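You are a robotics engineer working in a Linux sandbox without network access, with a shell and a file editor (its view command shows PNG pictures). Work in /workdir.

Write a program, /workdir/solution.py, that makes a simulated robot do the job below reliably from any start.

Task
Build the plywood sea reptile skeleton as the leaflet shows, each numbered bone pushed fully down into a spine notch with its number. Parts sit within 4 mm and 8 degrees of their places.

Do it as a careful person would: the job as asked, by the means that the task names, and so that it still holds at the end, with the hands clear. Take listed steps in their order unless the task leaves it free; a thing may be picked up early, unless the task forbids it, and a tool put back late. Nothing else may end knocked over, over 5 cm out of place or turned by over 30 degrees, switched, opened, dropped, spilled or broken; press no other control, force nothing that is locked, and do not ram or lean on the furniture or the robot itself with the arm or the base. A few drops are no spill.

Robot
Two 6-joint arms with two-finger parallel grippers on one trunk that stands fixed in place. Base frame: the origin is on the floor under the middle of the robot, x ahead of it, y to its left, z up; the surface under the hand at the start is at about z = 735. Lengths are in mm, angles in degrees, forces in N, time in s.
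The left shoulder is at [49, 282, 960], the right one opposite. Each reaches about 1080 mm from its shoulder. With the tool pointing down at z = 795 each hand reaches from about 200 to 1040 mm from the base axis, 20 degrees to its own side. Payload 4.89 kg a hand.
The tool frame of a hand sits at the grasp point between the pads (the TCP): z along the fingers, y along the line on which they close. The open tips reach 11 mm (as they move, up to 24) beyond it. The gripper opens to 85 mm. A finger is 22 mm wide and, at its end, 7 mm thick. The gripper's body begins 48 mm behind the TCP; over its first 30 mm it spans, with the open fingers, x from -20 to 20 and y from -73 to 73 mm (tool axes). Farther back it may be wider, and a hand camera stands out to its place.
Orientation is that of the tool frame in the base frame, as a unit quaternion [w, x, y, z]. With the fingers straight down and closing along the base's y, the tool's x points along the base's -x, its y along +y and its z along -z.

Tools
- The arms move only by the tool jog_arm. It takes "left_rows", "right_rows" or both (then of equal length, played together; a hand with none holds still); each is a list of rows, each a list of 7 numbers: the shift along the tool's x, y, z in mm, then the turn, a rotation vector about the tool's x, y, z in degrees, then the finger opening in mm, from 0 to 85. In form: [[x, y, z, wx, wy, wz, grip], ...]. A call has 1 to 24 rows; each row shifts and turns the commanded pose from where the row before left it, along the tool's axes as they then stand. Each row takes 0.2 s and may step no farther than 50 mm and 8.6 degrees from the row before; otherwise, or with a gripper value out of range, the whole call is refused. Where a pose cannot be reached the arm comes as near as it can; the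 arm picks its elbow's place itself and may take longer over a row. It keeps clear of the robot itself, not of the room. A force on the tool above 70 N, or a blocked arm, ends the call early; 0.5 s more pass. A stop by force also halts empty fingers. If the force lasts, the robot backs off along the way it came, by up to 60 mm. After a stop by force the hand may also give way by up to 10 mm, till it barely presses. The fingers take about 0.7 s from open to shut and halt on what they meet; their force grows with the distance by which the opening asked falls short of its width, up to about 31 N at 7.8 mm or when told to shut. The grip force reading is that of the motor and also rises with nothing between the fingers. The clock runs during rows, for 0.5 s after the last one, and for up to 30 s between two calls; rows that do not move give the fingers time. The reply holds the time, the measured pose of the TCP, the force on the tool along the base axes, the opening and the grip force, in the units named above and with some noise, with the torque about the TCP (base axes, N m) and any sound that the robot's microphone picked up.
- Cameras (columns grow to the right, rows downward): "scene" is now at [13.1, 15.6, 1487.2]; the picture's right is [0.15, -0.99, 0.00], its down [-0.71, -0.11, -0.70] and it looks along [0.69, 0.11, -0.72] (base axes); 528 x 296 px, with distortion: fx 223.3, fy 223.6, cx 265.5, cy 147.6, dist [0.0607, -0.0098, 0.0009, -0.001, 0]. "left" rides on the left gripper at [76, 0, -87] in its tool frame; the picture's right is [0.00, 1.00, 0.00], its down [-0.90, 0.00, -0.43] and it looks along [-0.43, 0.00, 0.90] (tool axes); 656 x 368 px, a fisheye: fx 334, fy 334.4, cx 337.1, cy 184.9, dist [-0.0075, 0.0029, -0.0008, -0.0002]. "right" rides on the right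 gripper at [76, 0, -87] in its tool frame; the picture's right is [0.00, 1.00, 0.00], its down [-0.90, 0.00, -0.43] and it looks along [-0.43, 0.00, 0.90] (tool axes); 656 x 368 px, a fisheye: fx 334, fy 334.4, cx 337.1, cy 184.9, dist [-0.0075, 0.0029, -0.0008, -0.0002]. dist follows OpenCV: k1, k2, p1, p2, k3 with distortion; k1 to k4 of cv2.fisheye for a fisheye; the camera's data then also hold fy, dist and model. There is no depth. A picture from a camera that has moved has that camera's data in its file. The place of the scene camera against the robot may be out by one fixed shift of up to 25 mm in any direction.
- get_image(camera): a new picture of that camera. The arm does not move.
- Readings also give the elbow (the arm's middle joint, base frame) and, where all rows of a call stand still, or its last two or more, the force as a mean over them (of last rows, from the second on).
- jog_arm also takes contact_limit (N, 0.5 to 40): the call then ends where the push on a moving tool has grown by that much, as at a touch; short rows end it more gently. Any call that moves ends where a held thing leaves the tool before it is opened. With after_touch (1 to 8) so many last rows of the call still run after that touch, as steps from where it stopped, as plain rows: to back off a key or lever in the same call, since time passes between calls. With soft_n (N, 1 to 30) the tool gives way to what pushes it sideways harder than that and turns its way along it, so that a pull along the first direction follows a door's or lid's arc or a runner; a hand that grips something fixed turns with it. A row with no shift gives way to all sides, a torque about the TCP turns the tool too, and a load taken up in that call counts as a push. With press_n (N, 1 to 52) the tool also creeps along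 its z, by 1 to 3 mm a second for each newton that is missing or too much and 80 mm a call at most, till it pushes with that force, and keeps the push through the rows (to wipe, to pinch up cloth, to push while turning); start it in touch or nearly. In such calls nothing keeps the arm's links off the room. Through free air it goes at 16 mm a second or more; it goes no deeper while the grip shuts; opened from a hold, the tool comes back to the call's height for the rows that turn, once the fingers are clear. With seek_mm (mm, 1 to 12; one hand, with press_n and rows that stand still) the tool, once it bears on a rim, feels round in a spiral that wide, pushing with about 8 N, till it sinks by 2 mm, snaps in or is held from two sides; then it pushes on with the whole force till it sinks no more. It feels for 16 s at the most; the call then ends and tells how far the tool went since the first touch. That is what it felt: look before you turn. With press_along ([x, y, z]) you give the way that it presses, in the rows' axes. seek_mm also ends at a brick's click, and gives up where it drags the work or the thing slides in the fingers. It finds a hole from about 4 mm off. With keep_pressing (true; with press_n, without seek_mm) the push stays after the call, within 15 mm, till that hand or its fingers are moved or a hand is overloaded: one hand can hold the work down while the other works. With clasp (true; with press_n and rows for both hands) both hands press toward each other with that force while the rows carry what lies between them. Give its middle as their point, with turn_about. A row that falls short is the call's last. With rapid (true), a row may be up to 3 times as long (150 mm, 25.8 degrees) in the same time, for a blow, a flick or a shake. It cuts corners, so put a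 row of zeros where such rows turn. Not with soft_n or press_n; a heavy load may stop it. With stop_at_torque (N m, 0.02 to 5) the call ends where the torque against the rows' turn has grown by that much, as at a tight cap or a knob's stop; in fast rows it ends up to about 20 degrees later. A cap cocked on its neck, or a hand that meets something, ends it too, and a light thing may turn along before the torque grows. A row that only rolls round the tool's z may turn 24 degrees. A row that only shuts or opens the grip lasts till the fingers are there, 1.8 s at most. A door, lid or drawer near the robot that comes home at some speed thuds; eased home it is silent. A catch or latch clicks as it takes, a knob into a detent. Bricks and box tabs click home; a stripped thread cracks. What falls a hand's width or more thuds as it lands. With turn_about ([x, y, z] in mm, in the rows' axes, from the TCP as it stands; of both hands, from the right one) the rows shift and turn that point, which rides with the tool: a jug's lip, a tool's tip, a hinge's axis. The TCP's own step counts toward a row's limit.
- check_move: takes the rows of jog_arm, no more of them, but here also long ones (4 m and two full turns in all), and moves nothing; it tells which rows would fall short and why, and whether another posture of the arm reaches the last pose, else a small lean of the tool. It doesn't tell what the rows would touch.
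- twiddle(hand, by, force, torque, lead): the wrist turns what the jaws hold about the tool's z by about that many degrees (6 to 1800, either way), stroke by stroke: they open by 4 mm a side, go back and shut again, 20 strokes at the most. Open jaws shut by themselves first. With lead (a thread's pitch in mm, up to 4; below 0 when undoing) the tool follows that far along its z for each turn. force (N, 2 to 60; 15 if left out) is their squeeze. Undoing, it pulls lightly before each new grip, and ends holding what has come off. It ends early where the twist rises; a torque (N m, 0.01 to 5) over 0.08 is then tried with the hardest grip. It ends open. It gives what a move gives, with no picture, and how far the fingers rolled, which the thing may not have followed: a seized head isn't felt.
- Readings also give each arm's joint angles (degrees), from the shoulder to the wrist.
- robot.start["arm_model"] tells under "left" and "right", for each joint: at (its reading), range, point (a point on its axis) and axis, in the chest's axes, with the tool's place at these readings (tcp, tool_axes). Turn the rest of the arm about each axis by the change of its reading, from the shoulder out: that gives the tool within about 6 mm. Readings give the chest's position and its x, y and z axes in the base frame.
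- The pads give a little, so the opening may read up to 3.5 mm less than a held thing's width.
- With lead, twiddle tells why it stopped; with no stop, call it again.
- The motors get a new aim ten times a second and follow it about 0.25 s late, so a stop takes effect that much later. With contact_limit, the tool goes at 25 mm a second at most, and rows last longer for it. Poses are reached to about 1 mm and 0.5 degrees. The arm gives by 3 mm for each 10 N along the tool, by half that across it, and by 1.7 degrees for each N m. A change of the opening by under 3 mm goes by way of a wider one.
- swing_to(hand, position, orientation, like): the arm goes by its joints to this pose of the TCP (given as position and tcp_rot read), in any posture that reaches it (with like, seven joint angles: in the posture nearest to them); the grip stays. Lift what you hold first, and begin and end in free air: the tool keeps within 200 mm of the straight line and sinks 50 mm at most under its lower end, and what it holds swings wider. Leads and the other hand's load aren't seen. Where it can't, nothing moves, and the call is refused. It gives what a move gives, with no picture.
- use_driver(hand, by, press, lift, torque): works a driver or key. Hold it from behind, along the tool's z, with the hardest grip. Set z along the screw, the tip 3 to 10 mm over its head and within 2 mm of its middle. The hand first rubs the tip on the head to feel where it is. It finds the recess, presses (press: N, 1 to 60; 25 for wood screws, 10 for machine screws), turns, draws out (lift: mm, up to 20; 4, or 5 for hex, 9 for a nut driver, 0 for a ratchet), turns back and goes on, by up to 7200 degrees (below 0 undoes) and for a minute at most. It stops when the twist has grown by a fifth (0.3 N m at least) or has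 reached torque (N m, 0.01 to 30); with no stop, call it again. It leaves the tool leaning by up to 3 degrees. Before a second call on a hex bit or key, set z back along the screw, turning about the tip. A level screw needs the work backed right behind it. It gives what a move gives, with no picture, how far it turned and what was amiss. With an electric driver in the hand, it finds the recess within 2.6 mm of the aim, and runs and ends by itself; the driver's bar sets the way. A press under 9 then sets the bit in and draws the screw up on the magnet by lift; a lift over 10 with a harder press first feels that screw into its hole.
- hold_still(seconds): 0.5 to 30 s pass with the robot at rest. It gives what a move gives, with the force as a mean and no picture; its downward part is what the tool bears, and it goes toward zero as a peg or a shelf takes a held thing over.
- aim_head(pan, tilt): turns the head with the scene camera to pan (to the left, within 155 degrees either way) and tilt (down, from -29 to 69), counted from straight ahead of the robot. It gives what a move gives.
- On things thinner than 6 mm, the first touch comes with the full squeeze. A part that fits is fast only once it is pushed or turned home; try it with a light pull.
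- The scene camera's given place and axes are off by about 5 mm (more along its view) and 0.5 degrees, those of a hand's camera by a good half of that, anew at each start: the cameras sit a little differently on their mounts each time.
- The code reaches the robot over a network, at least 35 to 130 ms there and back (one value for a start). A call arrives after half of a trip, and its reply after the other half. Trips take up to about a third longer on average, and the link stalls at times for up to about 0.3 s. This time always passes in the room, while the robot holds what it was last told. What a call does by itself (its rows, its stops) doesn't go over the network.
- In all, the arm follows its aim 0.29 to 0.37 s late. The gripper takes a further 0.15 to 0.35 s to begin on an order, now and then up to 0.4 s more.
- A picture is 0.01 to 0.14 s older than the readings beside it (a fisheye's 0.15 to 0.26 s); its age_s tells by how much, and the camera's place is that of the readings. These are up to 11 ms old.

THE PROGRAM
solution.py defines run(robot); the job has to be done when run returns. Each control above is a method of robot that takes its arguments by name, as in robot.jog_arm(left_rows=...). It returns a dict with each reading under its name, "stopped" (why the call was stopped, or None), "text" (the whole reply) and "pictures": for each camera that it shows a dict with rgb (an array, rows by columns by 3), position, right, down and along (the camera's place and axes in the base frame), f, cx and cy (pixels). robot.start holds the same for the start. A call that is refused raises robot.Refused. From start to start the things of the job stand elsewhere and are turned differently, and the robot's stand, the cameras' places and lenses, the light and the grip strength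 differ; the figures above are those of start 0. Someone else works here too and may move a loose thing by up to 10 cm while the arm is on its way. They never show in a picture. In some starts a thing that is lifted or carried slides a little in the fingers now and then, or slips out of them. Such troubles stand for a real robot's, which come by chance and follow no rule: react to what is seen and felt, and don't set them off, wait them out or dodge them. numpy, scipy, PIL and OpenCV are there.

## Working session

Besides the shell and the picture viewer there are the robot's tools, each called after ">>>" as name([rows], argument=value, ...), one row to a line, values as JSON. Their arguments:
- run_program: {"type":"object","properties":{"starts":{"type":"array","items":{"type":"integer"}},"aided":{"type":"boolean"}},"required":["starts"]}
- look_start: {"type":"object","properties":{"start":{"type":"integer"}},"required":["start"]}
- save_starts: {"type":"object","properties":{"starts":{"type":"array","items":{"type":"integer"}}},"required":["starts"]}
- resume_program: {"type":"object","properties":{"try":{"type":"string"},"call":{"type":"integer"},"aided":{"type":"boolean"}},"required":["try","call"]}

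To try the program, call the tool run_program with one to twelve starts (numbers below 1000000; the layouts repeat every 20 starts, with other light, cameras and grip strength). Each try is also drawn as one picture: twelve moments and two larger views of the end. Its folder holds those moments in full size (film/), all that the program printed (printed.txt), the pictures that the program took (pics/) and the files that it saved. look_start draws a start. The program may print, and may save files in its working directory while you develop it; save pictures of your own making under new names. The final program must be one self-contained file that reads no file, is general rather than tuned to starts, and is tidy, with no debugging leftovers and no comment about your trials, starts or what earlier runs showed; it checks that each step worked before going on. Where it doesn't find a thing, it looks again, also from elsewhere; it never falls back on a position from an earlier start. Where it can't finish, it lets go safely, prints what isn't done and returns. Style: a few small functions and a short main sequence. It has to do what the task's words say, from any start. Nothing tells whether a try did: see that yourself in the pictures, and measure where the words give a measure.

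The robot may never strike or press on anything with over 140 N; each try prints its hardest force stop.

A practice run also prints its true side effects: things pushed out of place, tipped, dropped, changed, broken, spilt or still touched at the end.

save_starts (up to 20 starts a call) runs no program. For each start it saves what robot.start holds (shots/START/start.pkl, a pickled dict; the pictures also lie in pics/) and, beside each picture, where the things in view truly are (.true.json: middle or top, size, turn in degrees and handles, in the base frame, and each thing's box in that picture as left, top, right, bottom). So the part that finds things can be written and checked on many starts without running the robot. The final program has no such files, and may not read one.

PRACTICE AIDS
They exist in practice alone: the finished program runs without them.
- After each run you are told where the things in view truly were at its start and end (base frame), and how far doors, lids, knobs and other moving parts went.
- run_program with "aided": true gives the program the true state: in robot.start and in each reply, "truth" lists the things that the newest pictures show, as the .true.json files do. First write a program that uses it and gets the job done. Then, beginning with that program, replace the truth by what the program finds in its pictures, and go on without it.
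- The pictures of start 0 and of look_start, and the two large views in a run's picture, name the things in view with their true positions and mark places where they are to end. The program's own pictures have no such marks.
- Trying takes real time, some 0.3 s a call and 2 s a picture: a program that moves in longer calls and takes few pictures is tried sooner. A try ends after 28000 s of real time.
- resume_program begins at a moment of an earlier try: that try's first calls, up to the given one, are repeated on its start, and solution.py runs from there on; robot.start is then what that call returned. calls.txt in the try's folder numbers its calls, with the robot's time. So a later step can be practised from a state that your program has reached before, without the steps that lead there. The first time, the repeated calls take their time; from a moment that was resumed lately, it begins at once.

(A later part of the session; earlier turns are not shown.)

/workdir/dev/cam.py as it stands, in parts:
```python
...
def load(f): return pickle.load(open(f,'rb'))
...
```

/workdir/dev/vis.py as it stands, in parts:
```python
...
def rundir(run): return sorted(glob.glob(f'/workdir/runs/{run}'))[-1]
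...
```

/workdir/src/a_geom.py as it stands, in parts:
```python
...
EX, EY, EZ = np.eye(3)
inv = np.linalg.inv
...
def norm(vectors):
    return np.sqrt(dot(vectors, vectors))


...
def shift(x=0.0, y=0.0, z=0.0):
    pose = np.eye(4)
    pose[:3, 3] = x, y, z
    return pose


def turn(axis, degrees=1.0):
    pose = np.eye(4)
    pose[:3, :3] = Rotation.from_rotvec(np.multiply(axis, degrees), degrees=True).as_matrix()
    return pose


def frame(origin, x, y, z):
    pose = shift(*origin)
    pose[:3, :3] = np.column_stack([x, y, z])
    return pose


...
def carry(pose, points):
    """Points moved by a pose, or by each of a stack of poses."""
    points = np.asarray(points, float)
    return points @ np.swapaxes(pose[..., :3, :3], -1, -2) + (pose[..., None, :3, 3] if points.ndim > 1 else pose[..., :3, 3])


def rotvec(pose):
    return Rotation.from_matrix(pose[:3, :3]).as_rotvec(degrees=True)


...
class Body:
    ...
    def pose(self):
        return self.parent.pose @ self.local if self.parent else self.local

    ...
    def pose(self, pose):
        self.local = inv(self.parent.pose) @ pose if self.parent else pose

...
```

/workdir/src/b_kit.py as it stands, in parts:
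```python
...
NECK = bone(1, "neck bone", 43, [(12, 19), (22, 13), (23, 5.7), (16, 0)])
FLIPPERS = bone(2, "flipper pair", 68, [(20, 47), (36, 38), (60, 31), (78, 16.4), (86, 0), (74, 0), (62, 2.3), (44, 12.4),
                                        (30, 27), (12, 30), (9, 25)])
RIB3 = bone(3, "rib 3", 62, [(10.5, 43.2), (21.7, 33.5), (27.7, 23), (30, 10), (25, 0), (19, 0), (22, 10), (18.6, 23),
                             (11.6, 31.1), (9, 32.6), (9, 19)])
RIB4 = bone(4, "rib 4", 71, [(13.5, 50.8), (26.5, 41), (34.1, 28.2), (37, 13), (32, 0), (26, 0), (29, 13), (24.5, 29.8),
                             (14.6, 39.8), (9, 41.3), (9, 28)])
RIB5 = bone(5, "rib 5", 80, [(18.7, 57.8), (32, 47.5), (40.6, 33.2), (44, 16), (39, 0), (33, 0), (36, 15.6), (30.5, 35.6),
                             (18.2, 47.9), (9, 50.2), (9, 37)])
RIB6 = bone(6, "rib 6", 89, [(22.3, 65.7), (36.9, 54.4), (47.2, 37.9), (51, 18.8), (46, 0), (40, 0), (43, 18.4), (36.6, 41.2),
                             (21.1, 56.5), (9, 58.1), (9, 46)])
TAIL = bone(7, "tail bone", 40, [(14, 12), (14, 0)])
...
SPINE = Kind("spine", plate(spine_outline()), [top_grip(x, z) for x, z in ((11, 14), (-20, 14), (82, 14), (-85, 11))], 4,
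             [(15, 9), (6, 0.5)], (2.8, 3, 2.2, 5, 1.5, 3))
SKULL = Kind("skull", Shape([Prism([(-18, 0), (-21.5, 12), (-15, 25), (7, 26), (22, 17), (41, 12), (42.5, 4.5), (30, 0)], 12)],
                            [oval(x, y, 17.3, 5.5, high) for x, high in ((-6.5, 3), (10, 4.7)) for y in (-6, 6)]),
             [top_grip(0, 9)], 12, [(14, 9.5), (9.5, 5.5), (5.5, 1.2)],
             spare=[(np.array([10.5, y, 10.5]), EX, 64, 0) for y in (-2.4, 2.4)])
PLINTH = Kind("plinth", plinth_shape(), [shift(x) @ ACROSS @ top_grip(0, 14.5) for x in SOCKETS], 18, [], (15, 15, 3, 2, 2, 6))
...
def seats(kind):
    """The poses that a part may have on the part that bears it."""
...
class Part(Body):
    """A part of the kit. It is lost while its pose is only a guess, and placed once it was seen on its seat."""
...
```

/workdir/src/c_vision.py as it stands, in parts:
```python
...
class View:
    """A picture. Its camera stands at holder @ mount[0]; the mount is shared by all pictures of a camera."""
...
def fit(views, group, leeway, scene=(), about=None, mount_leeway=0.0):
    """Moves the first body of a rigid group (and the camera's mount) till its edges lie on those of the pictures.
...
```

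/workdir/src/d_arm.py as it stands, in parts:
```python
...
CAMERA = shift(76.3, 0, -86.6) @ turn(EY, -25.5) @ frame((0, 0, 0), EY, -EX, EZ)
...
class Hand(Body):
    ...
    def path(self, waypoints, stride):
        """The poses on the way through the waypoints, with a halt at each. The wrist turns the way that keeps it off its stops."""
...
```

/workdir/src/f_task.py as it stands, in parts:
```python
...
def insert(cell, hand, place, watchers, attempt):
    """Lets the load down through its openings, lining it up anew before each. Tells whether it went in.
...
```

View /workdir/v/a.png

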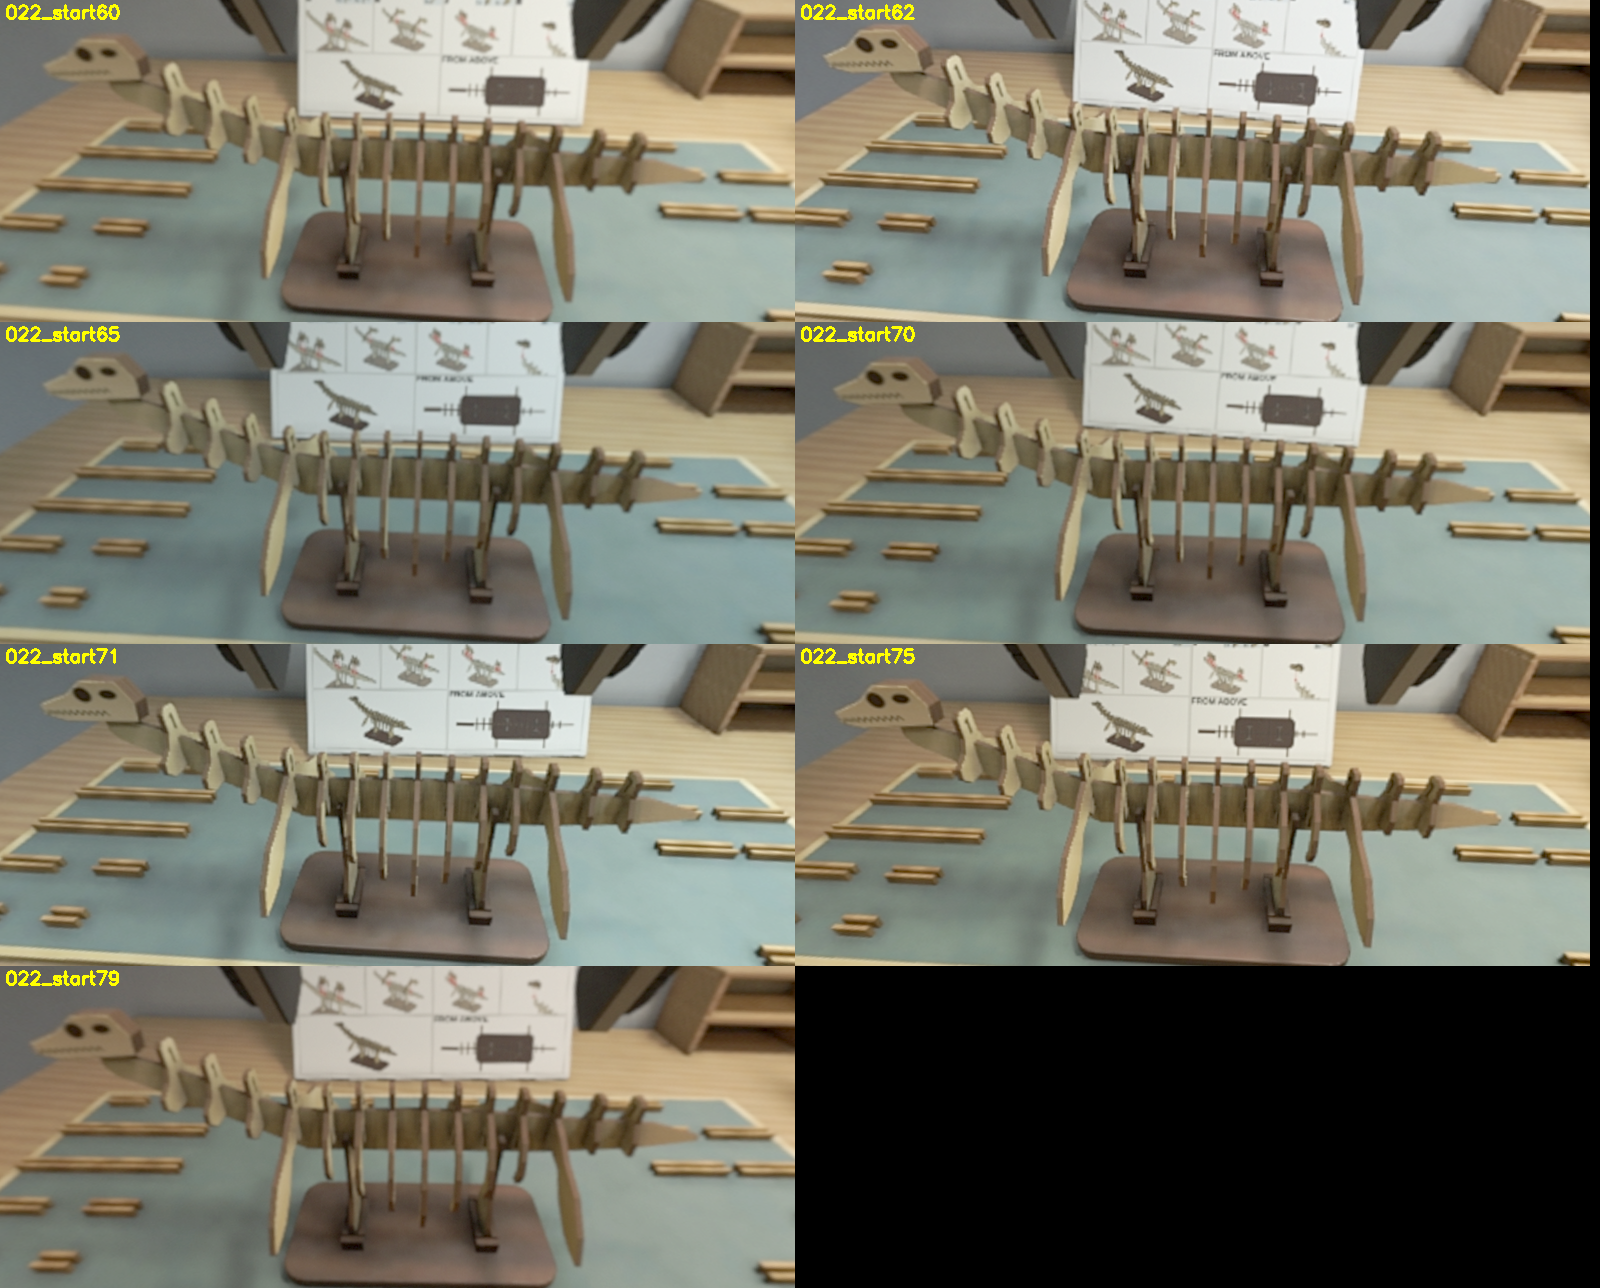

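```bash
cd /workdir && grep -n "def seated" -A12 src/*.py; cat dev/fake.py; cat dev/trace.py; cat src/d_arm.py
```

```text
src/b_kit.py:163:    def seated(self, times=1):
src/b_kit.py-164-        """Whether it sits on one of its seats, within so many times its slack."""
src/b_kit.py-165-        offs = [inv(seat) @ self.local for seat in seats(self.kind)]
src/b_kit.py-166-        return any((np.abs([*off[:3, 3], *rotvec(off)]) < np.multiply(times, self.kind.slack)).all() for off in offs)
import sys; sys.path.insert(0,'/workdir/dev')
import vis; from vis import *
G=vis.__dict__
def layout(n):
    T={}
    for f in glob.glob(f'/workdir/shots/{n}/pics/*.true.json'):
        for t in json.load(open(f))['things']: T[(t['name'],tuple(t['centre']))]=t
    T=list(T.values()); st=sorted([t for t in T if 'stand' in t['name']],key=lambda t:t['centre'][1]); sp=[t for t in T if 'spine' in t['name']][0]
    d=np.subtract(st[-1]['centre'],sp['centre']); yaw=np.degrees(np.arctan2(-d[0],d[1]))
    tray=shift(*sp['centre'][:2],744)@turn(EZ,yaw)@shift(0,-7)
    pl=[t for t in T if 'plinth' in t['name']][0]; P=shift(*pl['centre'][:2],pl['centre'][2]-12.3)@turn(EZ,pl['yaw'])
    sk=[t for t in T if 'skull' in t['name']]
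    return tray,P,sk
class FakeRobot:
    class Refused(Exception): pass
    def __init__(s,n):
        s.start=pickle.load(open(f'/workdir/shots/{n}/start.pkl','rb')); s.t=0; s.pics=0; s.calls=0; s.state={}
        for side in ('left','right'):
            w,*a=s.start[side+'_tcp_rot']; s.state[side]=[frame(s.start[side+'_position'],*Rotation.from_quat([*a,w]).as_matrix().T),85]
    def reply(s):
        r={'stopped':None,'time':s.t}; s.calls+=1
        for side,(M,w) in s.state.items():
            q=Rotation.from_matrix(M[:3,:3]).as_quat(); r[side+'_position']=M[:3,3].copy(); r[side+'_tcp_rot']=[q[3],*q[:3]]; r[side+'_width']=w; r[side+'_force']=[0,0,0]
        return r
    def hold_still(s,seconds): s.t+=seconds; return s.reply()
    def jog_arm(s,left_rows=None,right_rows=None,**kw):
        side,rows=('left',left_rows) if left_rows else ('right',right_rows); st=s.state[side]; assert len(rows)<=24
        for r in rows:
            assert norm(np.array(r[:3]))<=50 and norm(np.array(r[3:6]))<=8.6 and 0<=r[6]<=85,r
            st[0]=st[0]@twist(np.array(r[:6])); st[1]=r[6] or s.span; s.t+=max(0.2,norm(np.array(r[:3]))/25*('contact_limit' in kw))
        s.t+=0.6; return s.reply()
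def setup(n,seed=0,side=0.25):
    rb=FakeRobot(n); tray,P,sk=layout(n); rng=np.random.default_rng(n+100*seed)
    def picture(h): rb.pics+=1; return None
    Hand.picture=picture; G['fit']=lambda *a,**k:0.7
    Lf=tray@shift(55+rng.uniform(0,30),rng.uniform(-70,70),0)@turn(EZ,rng.uniform(-3,3)); it=iter([tray,Lf,Lf]); G['find_patch']=lambda *a:next(it)
    G['edge_cloud']=lambda *a:None
    def recognise(c,*a):
        if c.plinth.lost: c.plinth.pose=P; c.plinth.lost=False
        part=c.skull
        if not part.tries:
            while 1:
                x,y=rng.uniform(-480,200),rng.uniform(-500,-80); on=-284<x<34 and y>-439
                part.pose=tray@shift(x,y,0 if on else -9)@turn(EZ,rng.uniform(0,360))@(np.eye(4) if rng.random()>side else shift(z=6)@turn(EX,90*rng.choice([-1,1])))
                if gaps(part.shape,part.pose,[t for t in c.scene() if t.shape not in (TRAY,TABLE)])[0]>15 and gaps(part.shape,part.pose,[c.tray])[0]>-1 and 300<part.pose[0,3]<950: break
            rb.log.append(f'[skull {p6(inv(tray)@part.pose).round()}]')
        for p in c.parts: p.lost=False
    Cell.recognise=recognise
    pm=G.setdefault('_pm',G['plan_move'])
    def plan(cell,part,*a,**k):
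        t=time.time(); r=pm(cell,part,*a,**k)
        if r is None: rb.log.append(f'NOPLAN {part.kind.name} {p6(inv(cell.tray.pose)@part.pose).round()}'); print(rb.log); return None
        h,lift,p=r; rb.span=h.span
        rb.log.append(f"{part.kind.name[:5]}:{h.hand.side[0]}{'*' if p.bearer is cell.tray and part.kind is not PLINTH else ''}"+(f"{lean(part.pose@h.grip):.0f}/{lean(p.seat@h.grip):.0f}w{h.span:.0f}" if lean(part.pose@h.grip)+lean(p.seat@h.grip)>8 else '')+(f"({time.time()-t:.0f}s)" if time.time()-t>4 else '')); return h,lift,p
    tb=G.setdefault('_tb',G['take_bearings'])
    def tb2(cell,hand,place,w):
        if len(w)<2 and place.stages and rb.log[-1][-1]!='!': rb.log[-1]+='!'
        return tb(cell,hand,place,w)
    G['take_bearings']=tb2
    G['plan_move']=plan; rb.log=[]
    return rb
if __name__=='__main__':
    for n in map(int,sys.argv[1:]):
        t=time.time(); rb=setup(n,int(os.environ.get("SEED",0)),float(os.environ.get("SIDE",0.25))); run(rb); print(n,' '.join(rb.log),'sim',round(rb.t),'pics',rb.pics,'calls',rb.calls,'cpu',round(time.time()-t))


# ======================= dev only: tracing
def _name(b):
    if hasattr(b, 'kind'): return b.kind.name
    return 'tray' if b.shape is TRAY else next((k.name + '?' for k in (NECK, FLIPPERS, RIB3, RIB4, RIB5, RIB6, TAIL, STAND, SPINE, SKULL, PLINTH) if k.shape is b.shape), 'thing')
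_fit = fit
def fit(views, group, leeway, *a, **k):
    before = group[0].pose; t = _time.process_time()
    share = _fit(views, group, leeway, *a, **k); b = group[0]
    more = ''
    if getattr(b, 'parent', None) is not None and isinstance(b.parent, Hand): more = f'slid {p6(b.parent.grip @ b.local)}' if b.parent.grip is not None else ''
    elif getattr(b, 'placed', False): more = f'offseat {min((p6(inv(s) @ b.local) for s in seats(b.kind)), key=norm)}'
    if 'mount_leeway' in k and views[0]: more = f'mount {p6(inv(CAMERA) @ views[0].mount[0])}'
    log(f'   fit {_name(b)} v{len(views)} {share:.2f} d{p6(inv(before) @ b.pose)} {more} ({_time.process_time() - t:.1f}s)')
    return share
def _wrap(owner, name, before=None, after=None):
    f = owner[name] if isinstance(owner, dict) else getattr(owner, name)
    def g(*a, **k):
        t = _time.process_time()
        if before: log(before(*a, **k))
        try: r = f(*a, **k)
        except Trouble as e:
            if not hasattr(e, 'told'): e.told = True; log('TROUBLE in', name, ':', e)
            raise
        if after: log(after(r, *a, **k), f'({_time.process_time() - t:.1f}s)')
        return r
    if isinstance(owner, dict): owner[name] = g
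    else: setattr(owner, name, g)
_G = globals()
_wrap(_G, 'plan_move', lambda cell, part, *a: f'PLAN {part.kind.name} #{cell.parts.index(part)} try {part.tries} at {p6(part.pose)}',
      lambda r, cell, part, *a: '  NO PLAN' if r is None else f'  plan {r[0].hand.side} grip {p6(r[0].grip)} span {r[0].span:.1f} lean {lean(part.pose @ r[0].grip):.0f}/{lean(r[2].seat @ r[0].grip):.0f} out {r[1][:3, 3]} to {_name(r[2].bearer)} {p6(r[2].seat)}')
_wrap(_G, 'pick', None, lambda r, cell, part, hold, lift: f'  picked width {hold.hand.width}')
_wrap(_G, 'put', lambda cell, hand, place: f'  put on {_name(place.bearer)} at {p6(place.bearer.pose)}', lambda r, *a: '  put done')
_wrap(_G, 'insert', None, lambda r, cell, hand, place, w, aside: f'  insert {r} attempt {aside} off {p6(inv(place.bearer.pose @ place.seat) @ hand.load.pose)} watchers {len(w)}')
_hook = hook_on
_VAR = [HOOK, ((2, 0.6, 15), (-1.5, 0.6, 14), (-2, 1.2, 9), (-2, 2.6, 4), (-1, 4.5, 0)),
        ((2, 1.0, 24), (-1.5, 1.0, 22), (-2.5, 0.8, 12), (-2.5, 2.6, 6), (-1, 4.5, 0)),
        ((2, 0.8, 20), (-2.5, 0.8, 13), (-3, 3, 6), (-1, 4.5, 0))]
_vk = [0]
def hook_on(cell, hand, place, attempt):
    mv = hand.move; v = _vk[0] // 2 % len(_VAR) if _vk[0] < REPEATS else 0; _G['HOOK'] = _VAR[v]; _vk[0] += 1
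    def move(*a, **k):
        r = mv(*a, **k); M = inv(place.bearer.pose @ place.seat) @ hand.load.pose; s = np.sign(rotvec(M)[0])
        lip = carry(M, (0, -s * 2.2, 0)); log(f'     hook v{v} tilt {rotvec(M)[0]:.1f} gap {-s * lip[1] - 2:.2f} depth {14 - lip[2]:.2f} x {lip[0]:.1f} yaw {rotvec(M)[2]:.1f}'); return r
    hand.move = move
    try: return _hook(cell, hand, place, attempt)
    finally: del hand.move
_wrap(_G, 'plan_push', None, lambda r, c, p: '  NO DRAG' if r is None else f'  DRAG {r[0].side} lean {lean(r[1]):.0f} at {p6(r[1])} by {r[2][:3, 3]}')
_wrap(_G, 'push', None, lambda r, c, p: f'  dragged; expect {p.middle}')
_wrap(_G, 'set_down', lambda cell, hand: f'SET DOWN {hand.load.kind.name}')
_wrap(_G, 'straighten', lambda cell: f'STRAIGHTEN {p6(cell.spine.local)}')
_wrap(_G, 'press_home', lambda cell: f'PRESS HOME {p6(cell.skull.local)}')
_wrap(_G, 'regrip_places', None, lambda r, c, p, a, h: f'  regrip places {len(r.seat)} {len(a)}')
_wrap(_G, 'edge_cloud', None, lambda r, v, s, lo, hi: f'  cloud {len(r)} from {len(v)} views about {(lo + hi) / 2}')
_wrap(Cell, 'locate', lambda cell, part: f'LOCATE {part.kind.name} near {part.middle}', lambda r, cell, part: f'  located {p6(part.pose)}')
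_wrap(Cell, 'inspect', lambda cell: 'INSPECT', lambda r, cell: f'  inspected; placed {sum(p.placed for p in cell.parts)}')
_wrap(Cell, 'survey', None, lambda r, cell: f'surveyed tray {p6(cell.tray.pose)} leaflet {p6(cell.leaflet.local)} plinth {cell.parts[0].lost} {p6(cell.parts[0].pose)} skull {cell.parts[-1].lost} {p6(cell.parts[-1].pose)}')
_wrap(Cell, 'travel')
_wrap(Hand, 'creep', None, lambda r, h, goal, way, ds: f'    creep {r} to {ds[-1]:.1f}: off {(h.pose - goal)[:3, 3]} F {_REC.last.get(h.side + "_force")}')
_take_step = take_step
def take_step(cell):
    _pk.dump(dict(v=1, call=_REC.n, tray=cell.tray.pose, leaflet=cell.leaflet.pose, mounts=[h.mount[0] for h in cell.hands],
                  parts=[(p.pose, cell.parts.index(p.parent) if p.parent in cell.parts else 'tray' if p.parent is cell.tray else None, p.lost, p.placed, p.tries) for p in cell.parts]),
             open('states.pkl', 'ab'))
    return _take_step(cell)


# forced drops and repeated skull insertions
DROPS, REPEATS = 0, 0
import time as _time
_rng = np.random.default_rng(int(_time.time() * 1000) % 2 ** 31)
_drop_picks = set(); _picks = [0]; _left = [None]
_pick = pick
def pick(cell, part, hold, lift):
    if not _picks[0]: _drop_picks.update(_rng.choice(np.arange(2, 20), DROPS, replace=False).tolist())
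    _pick(cell, part, hold, lift); _picks[0] += 1
    _left[0] = _rng.uniform(0, 550) if _picks[0] in _drop_picks or DROPS and part.kind is SPINE and part.tries == 1 and _rng.random() < 0.35 else None
_move = Hand.move
def _dropping_move(self, *waypoints, **k):
    if self.load and _left[0] is not None and not k:
        poses = self.path(waypoints, 30); run_ = np.cumsum(norm(np.diff(np.vstack([self.pose[:3, 3], poses[:, :3, 3]]), axis=0)))
        if run_[-1] > _left[0] or norm(poses[-1][:3, 3] - _CELL[0].plinth.middle) < 260 and poses[-1][2, 3] > 880:
            poses = poses[:max(1, min(np.searchsorted(run_, _left[0]), len(poses) - 1) + 1)]; _left[0] = None
            steps = inv(np.concatenate([[self.pose], poses[:-1]])) @ poses
            rows = [[*s[:3, 3].tolist(), *rotvec(s).tolist(), 0.0] for s in steps]
            for r in rows[-3:]: r[6] = self.span + 14.0
            rows += [[0, 0, 0, 0, 0, 0, self.span + 14.0]] * 3
            log('FORCED DROP', self.load.kind.name, 'at', poses[-1][:3, 3]); self.load.must_drag = _rng.random() < 0.7
            for f in range(0, len(rows), 24): self.robot.jog_arm(**{self.side + '_rows': rows[f:f + 24]})
            self.note(self.robot.jog_arm(**{self.side + '_rows': [[0, 0, 0, 0, 0, 0, 0.0]]}))
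            return _move(self, *waypoints, **k)
        _left[0] -= run_[-1]
    return _move(self, *waypoints, **k)
Hand.move = _dropping_move
_CELL = [None]
_insert = insert
def insert(cell, hand, place, watchers, attempt):
    if hand.load is cell.skull and not attempt:
        for k in range(REPEATS):
            _insert(cell, hand, place._replace(stages=place.stages[:1]), watchers, k)
            hand.move(shift(z=19 - height_over(hand, place)) @ hand.pose, stride=6)
            take_bearings(cell, hand, place, watchers)
    if hand.load is cell.skull and DROPS: place = place._replace(stages=place.stages[:1]); cell.skull.must_press = True
    return _insert(cell, hand, place, watchers, attempt)
_plan_move = plan_move
def plan_move(cell, part, *a):
    if getattr(part, 'must_drag', False):
        part.must_drag = False; log('FORCED DRAG'); return None
    return _plan_move(cell, part, *a)
_askew = askew
def askew(cell):
    r = _askew(cell)
    if r is None and cell.skull.placed and getattr(cell.skull, 'must_press', False): log('FORCED PRESS'); r = cell.skull
    if r is cell.skull: cell.skull.must_press = False
    return r
_survey = Cell.survey
def _survey2(cell): _CELL[0] = cell; _survey(cell)
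Cell.survey = _survey2


# ---------------------------------------------------------------- the hands

CAMERA = shift(76.3, 0, -86.6) @ turn(EY, -25.5) @ frame((0, 0, 0), EY, -EX, EZ)
WRIST = Shape([tube(45, (-145, 0, 0), (45, 0, 0)), tube(45, (-100, -45, 0), (-100, 175, 0))], gap=25)
FOREARM = Shape([tube(50, (0, 0, 0), (440, 0, 0))], gap=25)
UPPER_ARM = Shape([tube(74, (-70, 138, 0), (495, 138, 0))] + [tube(74, (x, -60, 0), (x, 215, 0)) for x in (0, 425)], gap=30)
ROLL = 145
GAPE = 10


class Trouble(Exception):
    """A step did not work out."""


def gripper(opening, camera=True):
    return gripper_shape(round(np.clip(opening, 0, 85) / 2), camera)


@lru_cache(None)
def gripper_shape(h, camera):
    """The gripper with its fingers h from the middle, and its camera, in the tool frame."""
    tip = tip_reach(2 * h)
    prisms = [box((-20, 20), (-42, 42), (-80, -48)), box((-42, 42), (-45, 45), (-290, -80))]
    prisms += [box((-66, -42), (-22, 22), (-165, -100))] + [box((42, 100), (-25, 25), (-135, -80))] * camera
    for s in (1, -1):
        prisms += [Prism([(s * y, z) for y, z in outline], width, ACROSS) for width, outline in (
            (22, [(h, tip), (h + 7, tip), (h + 7, tip - 38), (h, tip - 38)]),
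            (15, [(h + 7, tip - 5), (h + 12, tip - 5), (h + 13.5, tip - 40), (h + 7, tip - 40)]),
            (30, [(h + 1, tip - 38), (h + 14, tip - 39), (h + 31, tip - 46), (66 + h / 6, -68), (66, -92), (8, -92)]),
            (39, [(h + 1, tip - 62), (h + 18, tip - 62), (28, -85), (6, -85)]))]
    return Shape(prisms, gap=8)


def sight_pose(point, yaw, tilt, distance):
    """The tool's pose for looking at a point along this heading, tilted so far from straight down."""
    line = shift(*point) @ turn(EZ, yaw) @ turn(EY, -tilt) @ shift(z=distance)
    return line @ turn(EY, 15) @ DOWN @ shift(*-CAMERA[:3, 3])


class Hand(Body):
    def __init__(self, robot, side):
        super().__init__(None, np.eye(4))
        self.robot, self.side, self.sign = robot, side, 1 if side == "left" else -1
        self.shoulder = robot.start["arm_model"][side]["point"][0] + np.array(robot.start["chest position"])
        self.mount, self.opening, self.other = [CAMERA], 85.0, None
        self.rest = shift(400, self.sign * 520, 1080) @ DOWN
        self.load, self.span, self.grip = None, 0, None
        self.note(robot.start)

    def limbs(self, poses):
        """For a stack of tool poses: the arm's shapes with their poses, and the last joint's turn (180 if out of reach)."""
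        joint = carry(poses, (0, 0, -242)) - self.shoulder
        swing = np.arctan2(joint[:, 1:2], joint[:, :1]) + self.sign * np.arcsin(134 / np.maximum(norm(joint[:, :2]), 134))[:, None]
        out, side = np.cos(swing) * EX + np.sin(swing) * EY, np.cos(swing) * EY - np.sin(swing) * EX
        link = np.cross(poses[:, :3, 2], side)
        end = joint - 100 * unit(link) + self.sign * 127 * side
        radius, height = (end * out).sum(1, keepdims=True), end[:, 2:]
        stretch = np.hypot(radius, height)
        rise = np.arctan2(height, radius) + np.arccos(np.minimum((425 ** 2 - 392 ** 2 + stretch ** 2) / (850 * stretch), 1))
        elbow = 425 * (np.cos(rise) * out + np.sin(rise) * EZ)
        roll = np.degrees(np.arccos(np.clip(-(poses[:, :3, 0] * unit(link)).sum(1), -1, 1)))
        within = (stretch[:, 0] < 810) & (stretch[:, 0] > 170) & (norm(link) > 0.4) & (np.minimum(joint, end)[:, 0] > 60)
        return [(WRIST, frames(self.shoulder + joint, link, self.sign * side)),
                (FOREARM, frames(self.shoulder + end, elbow - end, side)),
                (UPPER_ARM, frames(self.shoulder + 0 * end, elbow, -self.sign * side))], np.where(within, roll, 180)

    def roll(self, poses):
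        return self.limbs(np.reshape(poses, (-1, 4, 4)))[1]

    def bodies(self, pose=None):
        """The gripper and the arm, as they are or at another pose."""
        pose = self.pose if pose is None else pose
        return [Body(self.shape, pose)] + [Body(shape, poses[0]) for shape, poses in self.limbs(pose[None])[0]]

    def raised(self, pose, height):
        """A pose lifted to this height, and drawn toward the shoulder as far as the arm's reach demands."""
        inward = unit((self.shoulder - pose[:3, 3]) * (1, 1, 0))
        poses = np.array([shift(*(d * inward + (height - pose[2, 3]) * EZ)) @ pose for d in range(0, 200, 10)])
        return poses[(self.roll(poses) < ROLL).argmax()]

    def path(self, waypoints, stride):
        """The poses on the way through the waypoints, with a halt at each. The wrist turns the way that keeps it off its stops."""
        middle, poses = turn(EZ, -20 * self.sign) @ DOWN, []
        stops = [np.concatenate([pose[:3, 3], rotvec(pose @ middle.T)]) for pose in (self.pose, *waypoints)]
        for a, b in zip(stops, stops[1:]):
            count = int(np.ceil(max(norm((b - a)[:3]) / stride, norm((b - a)[3:]) / 8) - 1e-6))
            poses += poses[-1:] * (count > 0) + [twist(at) @ middle for at in np.linspace(a, b, count + 1)[1:]]
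        return np.array(poses or [self.pose])

    def note(self, reply):
        """Takes in a reply's readings, and notices when the load has left the fingers."""
        w, *axis = reply[self.side + "_tcp_rot"]
        self.local = frame(reply[self.side + "_position"], *Rotation.from_quat([*axis, w]).as_matrix().T)
        self.width, self.time = reply[self.side + "_width"], reply["time"]
        self.shape = gripper(self.width)
        if self.load and (self.width < self.span - 2.5 or "left the tool" in (reply.get("stopped") or "")):
            part, self.load = self.load, None
            part.attach(None)
            part.lost = True
            raise Trouble(f"the {part.kind.name} slipped out of the {self.side} hand")

    def move(self, *waypoints, stride=None, **options):
        """Goes straight from one waypoint to the next. Tells whether it got to the last."""
        poses = self.path(waypoints, stride or (30 if self.load else 45))
        steps = inv(np.concatenate([[self.pose], poses[:-1]])) @ poses
        rows = [[*step[:3, 3].tolist(), *rotvec(step).tolist(), float(self.opening)] for step in steps]
        for first in range(0, len(rows), 24):
            reply = self.robot.jog_arm(**{self.side + "_rows": rows[first:first + 24]}, **options)
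            self.note(reply)
            miss = inv(self.pose) @ poses[:first + 24][-1]
            if reply["stopped"] or norm(miss[:3, 3]) > 7 or norm(rotvec(miss)) > 4:
                return False
        return True

    def creep(self, goal, way, distances):
        """Nears a goal along a line, and stops if it touches something. Small sideways errors are mended only in part,
        since the arm moves in small jumps."""
        for distance in distances:
            error = goal[:3, 3] - distance * way - self.pose[:3, 3]
            ahead = (error @ way) * way
            step = ahead + (error - ahead) * np.clip(np.abs(error - ahead) / 2, 0.4, 1)
            turned = rotvec(inv(self.pose) @ goal)
            if not self.move(shift(*step) @ self.pose @ turn(turned, np.clip(norm(turned), 0.5, 1)), contact_limit=4):
                return False
        return True

    def line_up(self, goal, way, distance, within=1.0):
        """Gets exactly onto the line to a goal, at this distance from it."""
        for _ in range(6):
            error = goal[:3, 3] - distance * way - self.pose[:3, 3]
            if norm(np.cross(error, way)) < 0.6 and abs(error @ way) < within or not self.creep(goal, way, [distance]):
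                return

    def set_opening(self, opening):
        for _ in range(2 * (opening != self.opening)):
            self.opening = opening
            reply = self.robot.jog_arm(**{self.side + "_rows": [[0, 0, 0, 0, 0, 0, float(opening)]]})
            self.note(reply)
            if not reply["stopped"]:
                return

    def let_go(self):
        """Opens the fingers and draws them back."""
        self.load = None
        self.set_opening(self.span + GAPE)
        self.move(self.pose @ shift(z=-20), stride=10)
        self.move(self.pose @ shift(z=-25 - lean(self.pose) / 2))

    def picture(self):
        picture = self.robot.get_image(camera=self.side)["pictures"][self.side]
        axes = np.column_stack([picture["right"], picture["down"], picture["along"]]) @ CAMERA[:3, :3].T
        self.local = frame(self.pose[:3, 3], *Rotation.from_matrix(axes).as_matrix().T)
        return View(picture, self.pose, self.mount, [Body(gripper(self.width, camera=False), self.pose), *self.other.bodies()])
```

```bash
cd /workdir && grep -n "slack" src/b_kit.py; ./py - <<'E'
import glob,json,os,numpy as np
d='runs/021_start76'
calls={int(l.split()[0]):l.split()[1] for l in open(d+'/calls.txt') if l.split()[0].isdigit()}
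out=[];last=None
for f in sorted(glob.glob(d+'/pics/*.json'),key=lambda f:int(os.path.basename(f).split('_')[0])):
    n=int(os.path.basename(f).split('_')[0]); P=json.load(open(f))
    if 'scene' in f or not 95<n<420: continue
    out.append(f"{n}{os.path.basename(f).split('_')[1][0]} {calls.get(n+3)} {np.round(P['position']).astype(int).tolist()}")
print(' | '.join(out))
E
```

```text
19:    at which it is inside. slack is how far it may sit off its seat, along and about its axes."""
21:    def __init__(self, name, shape, firm, span, stages, slack=(3, 3, 2.5, 6, 6, 7), number=None, spare=()):
23:        self.stages, self.slack, self.number = stages, slack, number
164:        """Whether it sits on one of its seats, within so many times its slack."""
166:        return any((np.abs([*off[:3, 3], *rotvec(off)]) < np.multiply(times, self.kind.slack)).all() for off in offs)
98r 169.0 [332, -32, 1015] | 109r 178.1 [340, -88, 907] | 118r 187.8 [343, -80, 885] | 124r 196.5 [447, 75, 880] | 125l 199.8 [383, 268, 927] | 136r 212.8 [446, 79, 914] | 137l 214.1 [383, 268, 927] | 141l 217.6 [644, 330, 979] | 150l 224.0 [644, 332, 959] | 158l 233.6 [527, 46, 970] | 159r 234.8 [303, -117, 901] | 171l 249.1 [524, 46, 944] | 172r 249.9 [303, -117, 901] | 177l 254.2 [524, 44, 990] | 179r 255.2 [303, -117, 901] | 183l 258.8 [640, 415, 978] | 192l 280.9 [640, 415, 959] | 197l 292.7 [518, 159, 968] | 198r 294.0 [300, -4, 904] | 211l 310.2 [516, 154, 945] | 212r 311.6 [300, -4, 904] | 217l 315.8 [515, 156, 989] | 218r 316.7 [300, -4, 904] | 230r 325.2 [739, -28, 912] | 239r 335.8 [738, -30, 895] | 245r 341.0 [528, -47, 991] | 246l 342.2 [300, 103, 990] | 259r 358.4 [527, -40, 977] | 260l 359.2 [300, 103, 990] | 266r 363.8 [527, -41, 969] | 267l 364.8 [300, 103, 990] | 273r 372.8 [528, -41, 1014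] | 274l 373.8 [300, 103, 990] | 278r 377.1 [675, -246, 965] | 286r 391.5 [671, -250, 948] | 292r 396.0 [527, -33, 1031] | 293l 396.9 [303, 125, 1017] | 302r 403.6 [526, -31, 1012] | 303l 404.4 [303, 125, 1017] | 308r 409.2 [524, -31, 1055] | 309l 410.3 [303, 125, 1017] | 314r 417.4 [553, -360, 964] | 322r 425.1 [555, -360, 949] | 328r 435.7 [532, -74, 1032] | 329l 435.8 [302, 84, 1018] | 338r 444.1 [529, -74, 1016] | 339l 445.0 [302, 84, 1018] | 350r 453.4 [529, -74, 1062] | 351l 453.5 [302, 84, 1018] | 356r 460.4 [613, -246, 973] | 364r 472.4 [615, -246, 956] | 370r 479.4 [526, -54, 1033] | 371l 480.2 [301, 105, 1020] | 383r 490.1 [528, -51, 1011] | 384l 490.9 [301, 105, 1020] | 392r 500.0 [522, -52, 1058] | 393l 501.2 [301, 105, 1020] | 398r 506.9 [489, -370, 949] | 406r 525.8 [490, -368, 930] | 411r 529.8 [525, 11, 1026] | 412l 530.6 [297, 173, 1015]
```

```bash
cd /workdir && ./py - <<'E'
import glob,json,os,numpy as np
d='runs/021_start76'
calls={int(l.split()[0]):l.split()[1] for l in open(d+'/calls.txt') if l.split()[0].isdigit()}
out=[];last=None
for f in sorted(glob.glob(d+'/pics/*.json'),key=lambda f:int(os.path.basename(f).split('_')[0])):
    n=int(os.path.basename(f).split('_')[0]); P=json.load(open(f))
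    if 'scene' in f or 95<n<420: continue
    out.append(f"{n}{os.path.basename(f).split('_')[1][0]} {calls.get(n+3)} {','.join(map(str,np.round(P['position']).astype(int).tolist()))}")
print(' | '.join(out))
E
sed -n '/^RACK/,/^$/p' src/b_kit.py; grep -n "SKULL = " -B8 -A6 src/b_kit.py
```

```text
0l 2.6 470,129,1160 | 0r 2.6 541,-383,1154 | 3l 5.3 545,229,1196 | 7r 13.3 542,-231,1198 | 12l 18.8 510,365,1034 | 16l 21.9 679,386,1048 | 19l 25.1 628,514,995 | 23l 32.4 452,370,946 | 26l 35.4 658,244,994 | 30l 39.8 510,227,976 | 34l 44.1 594,396,1000 | 37l 48.2 506,254,962 | 41l 56.7 631,127,1024 | 45l 62.9 406,221,1032 | 48l 66.8 388,292,1043 | 52l 72.2 317,70,1019 | 59r 78.9 476,-314,1005 | 62r 84.5 714,-313,1046 | 66r 87.6 664,-440,987 | 69r 91.2 486,-308,943 | 73r 98.5 690,-170,986 | 76r 102.0 540,-174,977 | 80r 137.4 622,-339,994 | 83r 146.6 512,-197,956 | 87r 152.9 640,-68,1024 | 91r 157.6 415,-185,1024 | 94r 159.7 416,-264,1042 | 420r 536.0 522,12,1009 | 421l 537.6 297,173,1015 | 430r 546.9 522,11,1054 | 431l 547.8 297,173,1015 | 435l 552.1 449,405,950 | 443l 570.4 453,407,931 | 451l 576.6 520,35,1027 | 452r 576.6 306,-122,1014 | 464l 590.5 524,35,1010 | 465r 590.5 306,-122,1014 | 471l 597.3 525,36,1055 | 472r 598.3 306,-122,1014 | 476r 607.6 550,-266,954 | 484r 614.0 549,-264,940 | 492r 620.6 527,-11,1026 | 493l 621.5 296,151,1017 | 499r 631.0 528,-9,1010 | 500l 631.1 296,151,1017 | 507r 638.9 525,-10,1055 | 508l 638.9 296,151,1017 | 512r 653.5 621,-358,959 | 520r 663.0 620,-353,938 | 526r 666.6 532,-97,1030 | 527l 668.6 302,63,1017 | 537r 678.9 530,-95,1010 | 538l 680.1 302,63,1017 | 543r 685.7 531,-95,1056 | 544l 685.7 302,63,1017 | 548l 696.0 515,361,954 | 557l 702.9 514,365,937 | 565l 709.6 523,10,1027 | 566r 710.5 302,-147,1015 | 574l 719.9 525,9,1006 | 575r 721.1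 302,-147,1015 | 581l 726.6 528,8,1052 | 582r 730.2 302,-147,1016 | 586l 738.6 573,370,953 | 594l 744.5 579,368,936 | 599l 749.0 516,189,1032 | 600r 749.0 293,33,1017 | 613l 762.9 513,186,1016 | 614r 764.1 293,33,1017 | 619l 769.6 512,185,1062 | 620r 769.6 293,33,1017 | 624r 784.1 430,-368,927 | 632r 792.9 430,-367,909 | 638r 797.7 535,-169,1022 | 639l 798.7 268,2,1036 | 652r 812.3 536,-172,1001 | 653l 813.5 268,2,1036 | 659r 825.3 532,-171,1047 | 660l 828.0 268,2,1036 | 664l 833.5 394,316,926 | 672l 842.2 395,320,910 | 681l 860.3 524,-41,1016 | 682r 861.4 308,-201,1009 | 689l 868.3 528,-43,998 | 690r 870.4 308,-201,1009 | 695l 875.0 527,-40,1045 | 696r 877.2 308,-201,1009 | 700r 881.0 427,-280,926 | 708r 889.0 424,-279,912 | 718l 915.4 464,256,1001 | 721l 918.6 344,175,995 | 724l 922.2 300,23,1021 | 727l 930.5 449,24,1113 | 730l 932.7 342,-129,999 | 733l 935.0 463,-207,1001 | 737r 937.7 538,-148,1002 | 740r 940.0 509,-56,981 | 744r 943.3 629,-31,1040 | 747r 947.1 583,112,975 | 750r 948.2 365,50,948 | 753r 955.4 378,-147,1014 | 756r 957.5 310,-146,899 | 759r 960.9 404,-305,907 | 762r 963.2 578,-350,928 | 765r 972.6 614,-241,979 | 768r 977.5 495,-263,1043 | 773r 981.7 619,-241,930 | 781r 987.6 572,-247,910 | 786r 992.5 522,26,954 | 787l 993.3 290,248,1041 | 793r 1001.3 524,26,941 | 794l 1001.4 290,248,1041 | 805r 1017.2 524,-20,989 | 806l 1018.2 290,248,1041 | 810l 1020.7 455,313,930 | 819l 1028.2 456,311,911 | 825l 1037.8 512,218,1045 | 826r 1038.8 257,42,1054 | 834l 1049.3 516,217,1019 | 835r 1051.0 257,42,1054 | 846l 1063.8 514,218,1065 | 847r 1064.7 257,42,1054 | 851l 1068.2 390,403,931 | 859l 1081.3 391,406,911 | 865l 1087.2 512,266,1062 | 866r 1091.0 250,92,1074 | 872l 1104.5 512,264,1042 | 873r 1105.5 250,92,1074 | 878l 1110.4 513,266,1089 | 879r 1111.4 250,92,1074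 | 883r 1114.2 645,-232,899 | 891r 1128.5 646,-229,877 | 896r 1135.0 581,158,858 | 897l 1136.0 517,393,930 | 907r 1145.5 580,156,895 | 908l 1147.6 517,393,930 | 915l 1155.0 652,226,909 | 923l 1175.1 652,227,879 | 933l 1187.5 463,253,1000 | 936l 1191.6 343,178,1001 | 939l 1194.1 303,23,1020 | 942l 1196.6 450,22,1113 | 945l 1201.4 341,-129,996 | 948l 1203.6 463,-205,999 | 952l 1206.2 488,234,1073 | 955l 1208.8 458,324,980 | 958l 1211.3 564,327,981 | 961l 1216.1 530,442,926 | 964l 1218.1 315,430,949 | 967l 1220.1 329,236,1017 | 970l 1222.3 315,35,946 | 973l 1224.2 536,-24,974 | 976l 1226.9 579,116,1045 | 979l 1229.0 446,117,1044 | 983l 1236.3 585,299,911 | 991l 1243.2 584,298,877 | 997l 1249.4 508,301,1066 | 998r 1251.2 374,-21,1093 | 1006l None 508,304,1047 | 1007r None 374,-21,1093 | 1010l None 509,304,1052 | 1011r None 374,-21,1093 | 1022l None 513,304,1045 | 1023r None 374,-21,1093 | 1028l None 512,304,1042 | 1029r None 374,-21,1093 | 1034l None 513,304,1038 | 1035r None 374,-21,1093 | 1040l None 516,305,1084 | 1041r None 374,-21,1093 | 1046l None 461,252,1001 | 1049l None 344,176,1000 | 1052l None 300,26,1019 | 1055l None 451,24,1111 | 1058l None 341,-129,1000 | 1062l None 464,-208,1000
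RACK = [  # the tray's holders in the leaflet's order: what stands in each, and where
    (STAND, 0, 300), (STAND, 0, 385), (SPINE, 0, 0), (RIB5, 0, -280), (RIB5, -125, -385), (RIB6, -60, -275), (RIB3, -190, -390),
    (RIB3, -190, 385), (RIB4, -125, -290), (RIB4, -60, -385), (FLIPPERS, -130, 340), (FLIPPERS, -65, 340), (TAIL, -250, -385),
    (TAIL, -250, 300), (NECK, -250, -300), (NECK, -190, 290), (NECK, -250, 385)]

115-                             (18.2, 47.9), (9, 50.2), (9, 37)])
116-RIB6 = bone(6, "rib 6", 89, [(22.3, 65.7), (36.9, 54.4), (47.2, 37.9), (51, 18.8), (46, 0), (40, 0), (43, 18.4), (36.6, 41.2),
117-                             (21.1, 56.5), (9, 58.1), (9, 46)])
118-TAIL = bone(7, "tail bone", 40, [(14, 12), (14, 0)])
119-STAND = Kind("stand", plate(mirrored([(2.2, 94), (2.2, 101), (3.7, 103), (11, 103), (11, 45), (20, 22.3), (20, 1.6), (18.5, 0)])),
120-             [ACROSS @ top_grip(0, 77)], 22, [(12, 0.5)], (2.5, 2.5, 3, 1.6, 2, 4))
121-SPINE = Kind("spine", plate(spine_outline()), [top_grip(x, z) for x, z in ((11, 14), (-20, 14), (82, 14), (-85, 11))], 4,
122-             [(15, 9), (6, 0.5)], (2.8, 3, 2.2, 5, 1.5, 3))
123:SKULL = Kind("skull", Shape([Prism([(-18, 0), (-21.5, 12), (-15, 25), (7, 26), (22, 17), (41, 12), (42.5, 4.5), (30, 0)], 12)],
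124-                            [oval(x, y, 17.3, 5.5, high) for x, high in ((-6.5, 3), (10, 4.7)) for y in (-6, 6)]),
125-             [top_grip(0, 9)], 12, [(14, 9.5), (9.5, 5.5), (5.5, 1.2)],
126-             spare=[(np.array([10.5, y, 10.5]), EX, 64, 0) for y in (-2.4, 2.4)])
127-PLINTH = Kind("plinth", plinth_shape(), [shift(x) @ ACROSS @ top_grip(0, 14.5) for x in SOCKETS], 18, [], (15, 15, 3, 2, 2, 6))
128-
129-TABLE_LEVEL = 735
```

```bash
cd /workdir && cat > dev/endfit.py <<'E'
import sys; sys.path.insert(0,'/workdir/dev')
from vis import *
# fits skull and tail bones against the spine in the last pictures of an unaided run
for a in sys.argv[1:]:
    run,x,y,yaw=a.split(','); x,y,yaw=float(x),float(y),float(yaw); d=rundir(run)
    fs=sorted(glob.glob(d+'/pics/*_left.png')+glob.glob(d+'/pics/*_right.png'),key=lambda f:int(os.path.basename(f).split('_')[0]))[-6:]
    fs=[f for f in fs if f.split('_')[-1]==fs[-2].split('_')[-1]]
    mount=[CAMERA]; views=[]
    for f in fs:
        P=dict(json.load(open(f[:-3]+'json')),rgb=np.ascontiguousarray(cv2.imread(f)[...,::-1]))
        R=Rotation.from_matrix(np.column_stack([P['right'],P['down'],P['along']])).as_matrix()
        views.append(View(P,frame(P['position'],*R.T)@inv(CAMERA),mount))
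    tray=shift(x,y,744)@turn(EZ,yaw+90); S=seats(PLINTH)[0].copy(); S[:2,3]=0
    best=None
    for k in (0,180):
        pl=Part(PLINTH,tray@S@turn(EZ,k)); sp=Part(SPINE,seats(SPINE)[0],pl)
        if (sp.pose@seats(SKULL)[0])[1,3]>y: break
    parts=[]
    for kind in (NECK,FLIPPERS,RIB3,RIB4,RIB5,RIB6,TAIL,SKULL):
        done=[]
        for s in seats(kind):
            if all(norm(s[:3,3]-t)>5 for t in done): done.append(s[:3,3]); parts.append(Part(kind,s,sp))
    allp=[pl,sp]+parts
    fit(views,allp,(4,4,4,1,1,1),[],mount_leeway=(4,4,4,.5,.5,.5)); fit(views,allp,(2,2,2,1,1,1),[],mount_leeway=(3,3,3,.3,.3,.3))
    s0=fit(views,[sp]+parts,(1.5,1.5,2.5,2,2,2),allp); out=[]
    for p in parts[-3:]:
        seat=p.local; s=fit(views,[p],(2,2,4,4,4,4),allp); o=inv(seat)@p.local
        out.append(f"{p.kind.name[:5]} {norm(carry(o,p.shape.middle)-p.shape.middle):.1f}mm {norm(rotvec(o)):.1f}deg ({s:.2f})")
    print(run,len(views),f'{s0:.2f}',' | '.join(out))
E
T=400 ./py dev/endfit.py 021_start61,542,74,-90 021_start63,534,-41,-90 021_start67,573,-76,-89 021_start69,513,114,-88 021_start74,540,99,-89 021_start76,523,25,-87 021_start77,519,-29,-88 022_start60,641,82,-90 022_start62,524,45,-90 022_start65,595,-50,-90 022_start70,573,75,-89 022_start71,528,20,-90 022_start75,585,-71,-90 022_start79,504,77,-87
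```

```text
021_start61 6 0.67 tail  0.1mm 1.7deg (0.66) | tail  0.2mm 2.8deg (0.71) | skull 0.3mm 2.2deg (0.62)
021_start63 6 0.70 tail  0.2mm 1.6deg (0.73) | tail  0.2mm 0.8deg (0.75) | skull 0.5mm 3.5deg (0.64)
021_start67 6 0.68 tail  0.3mm 1.4deg (0.69) | tail  0.3mm 1.5deg (0.74) | skull 0.5mm 3.4deg (0.63)
021_start69 6 0.66 tail  0.3mm 2.3deg (0.64) | tail  0.2mm 0.5deg (0.71) | skull 0.7mm 3.3deg (0.65)
021_start74 6 0.69 tail  0.3mm 1.7deg (0.73) | tail  0.3mm 0.8deg (0.76) | skull 0.6mm 3.6deg (0.62)
021_start76 6 0.67 tail  0.3mm 1.4deg (0.68) | tail  0.2mm 0.6deg (0.74) | skull 0.3mm 3.9deg (0.63)
021_start77 6 0.71 tail  0.3mm 0.6deg (0.72) | tail  0.2mm 1.8deg (0.77) | skull 0.6mm 3.4deg (0.64)
022_start60 6 0.59 tail  0.4mm 3.1deg (0.59) | tail  0.2mm 1.8deg (0.66) | skull 0.6mm 3.2deg (0.56)
022_start62 6 0.69 tail  0.3mm 2.2deg (0.70) | tail  0.4mm 1.6deg (0.72) | skull 0.5mm 3.6deg (0.62)
022_start65 6 0.60 tail  0.2mm 2.3deg (0.60) | tail  0.4mm 2.1deg (0.65) | skull 0.5mm 3.3deg (0.60)
022_start70 6 0.64 tail  0.4mm 2.3deg (0.66) | tail  0.1mm 1.4deg (0.69) | skull 0.7mm 3.4deg (0.60)
022_start71 6 0.69 tail  0.3mm 3.6deg (0.70) | tail  0.3mm 1.6deg (0.73) | skull 0.3mm 1.2deg (0.64)
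022_start75 6 0.68 tail  0.1mm 2.2deg (0.69) | tail  0.2mm 0.9deg (0.73) | skull 0.4mm 3.8deg (0.63)
022_start79 6 0.59 tail  0.5mm 2.8deg (0.57) | tail  0.1mm 1.8deg (0.66) | skull 0.8mm 3.7deg (0.57)
```

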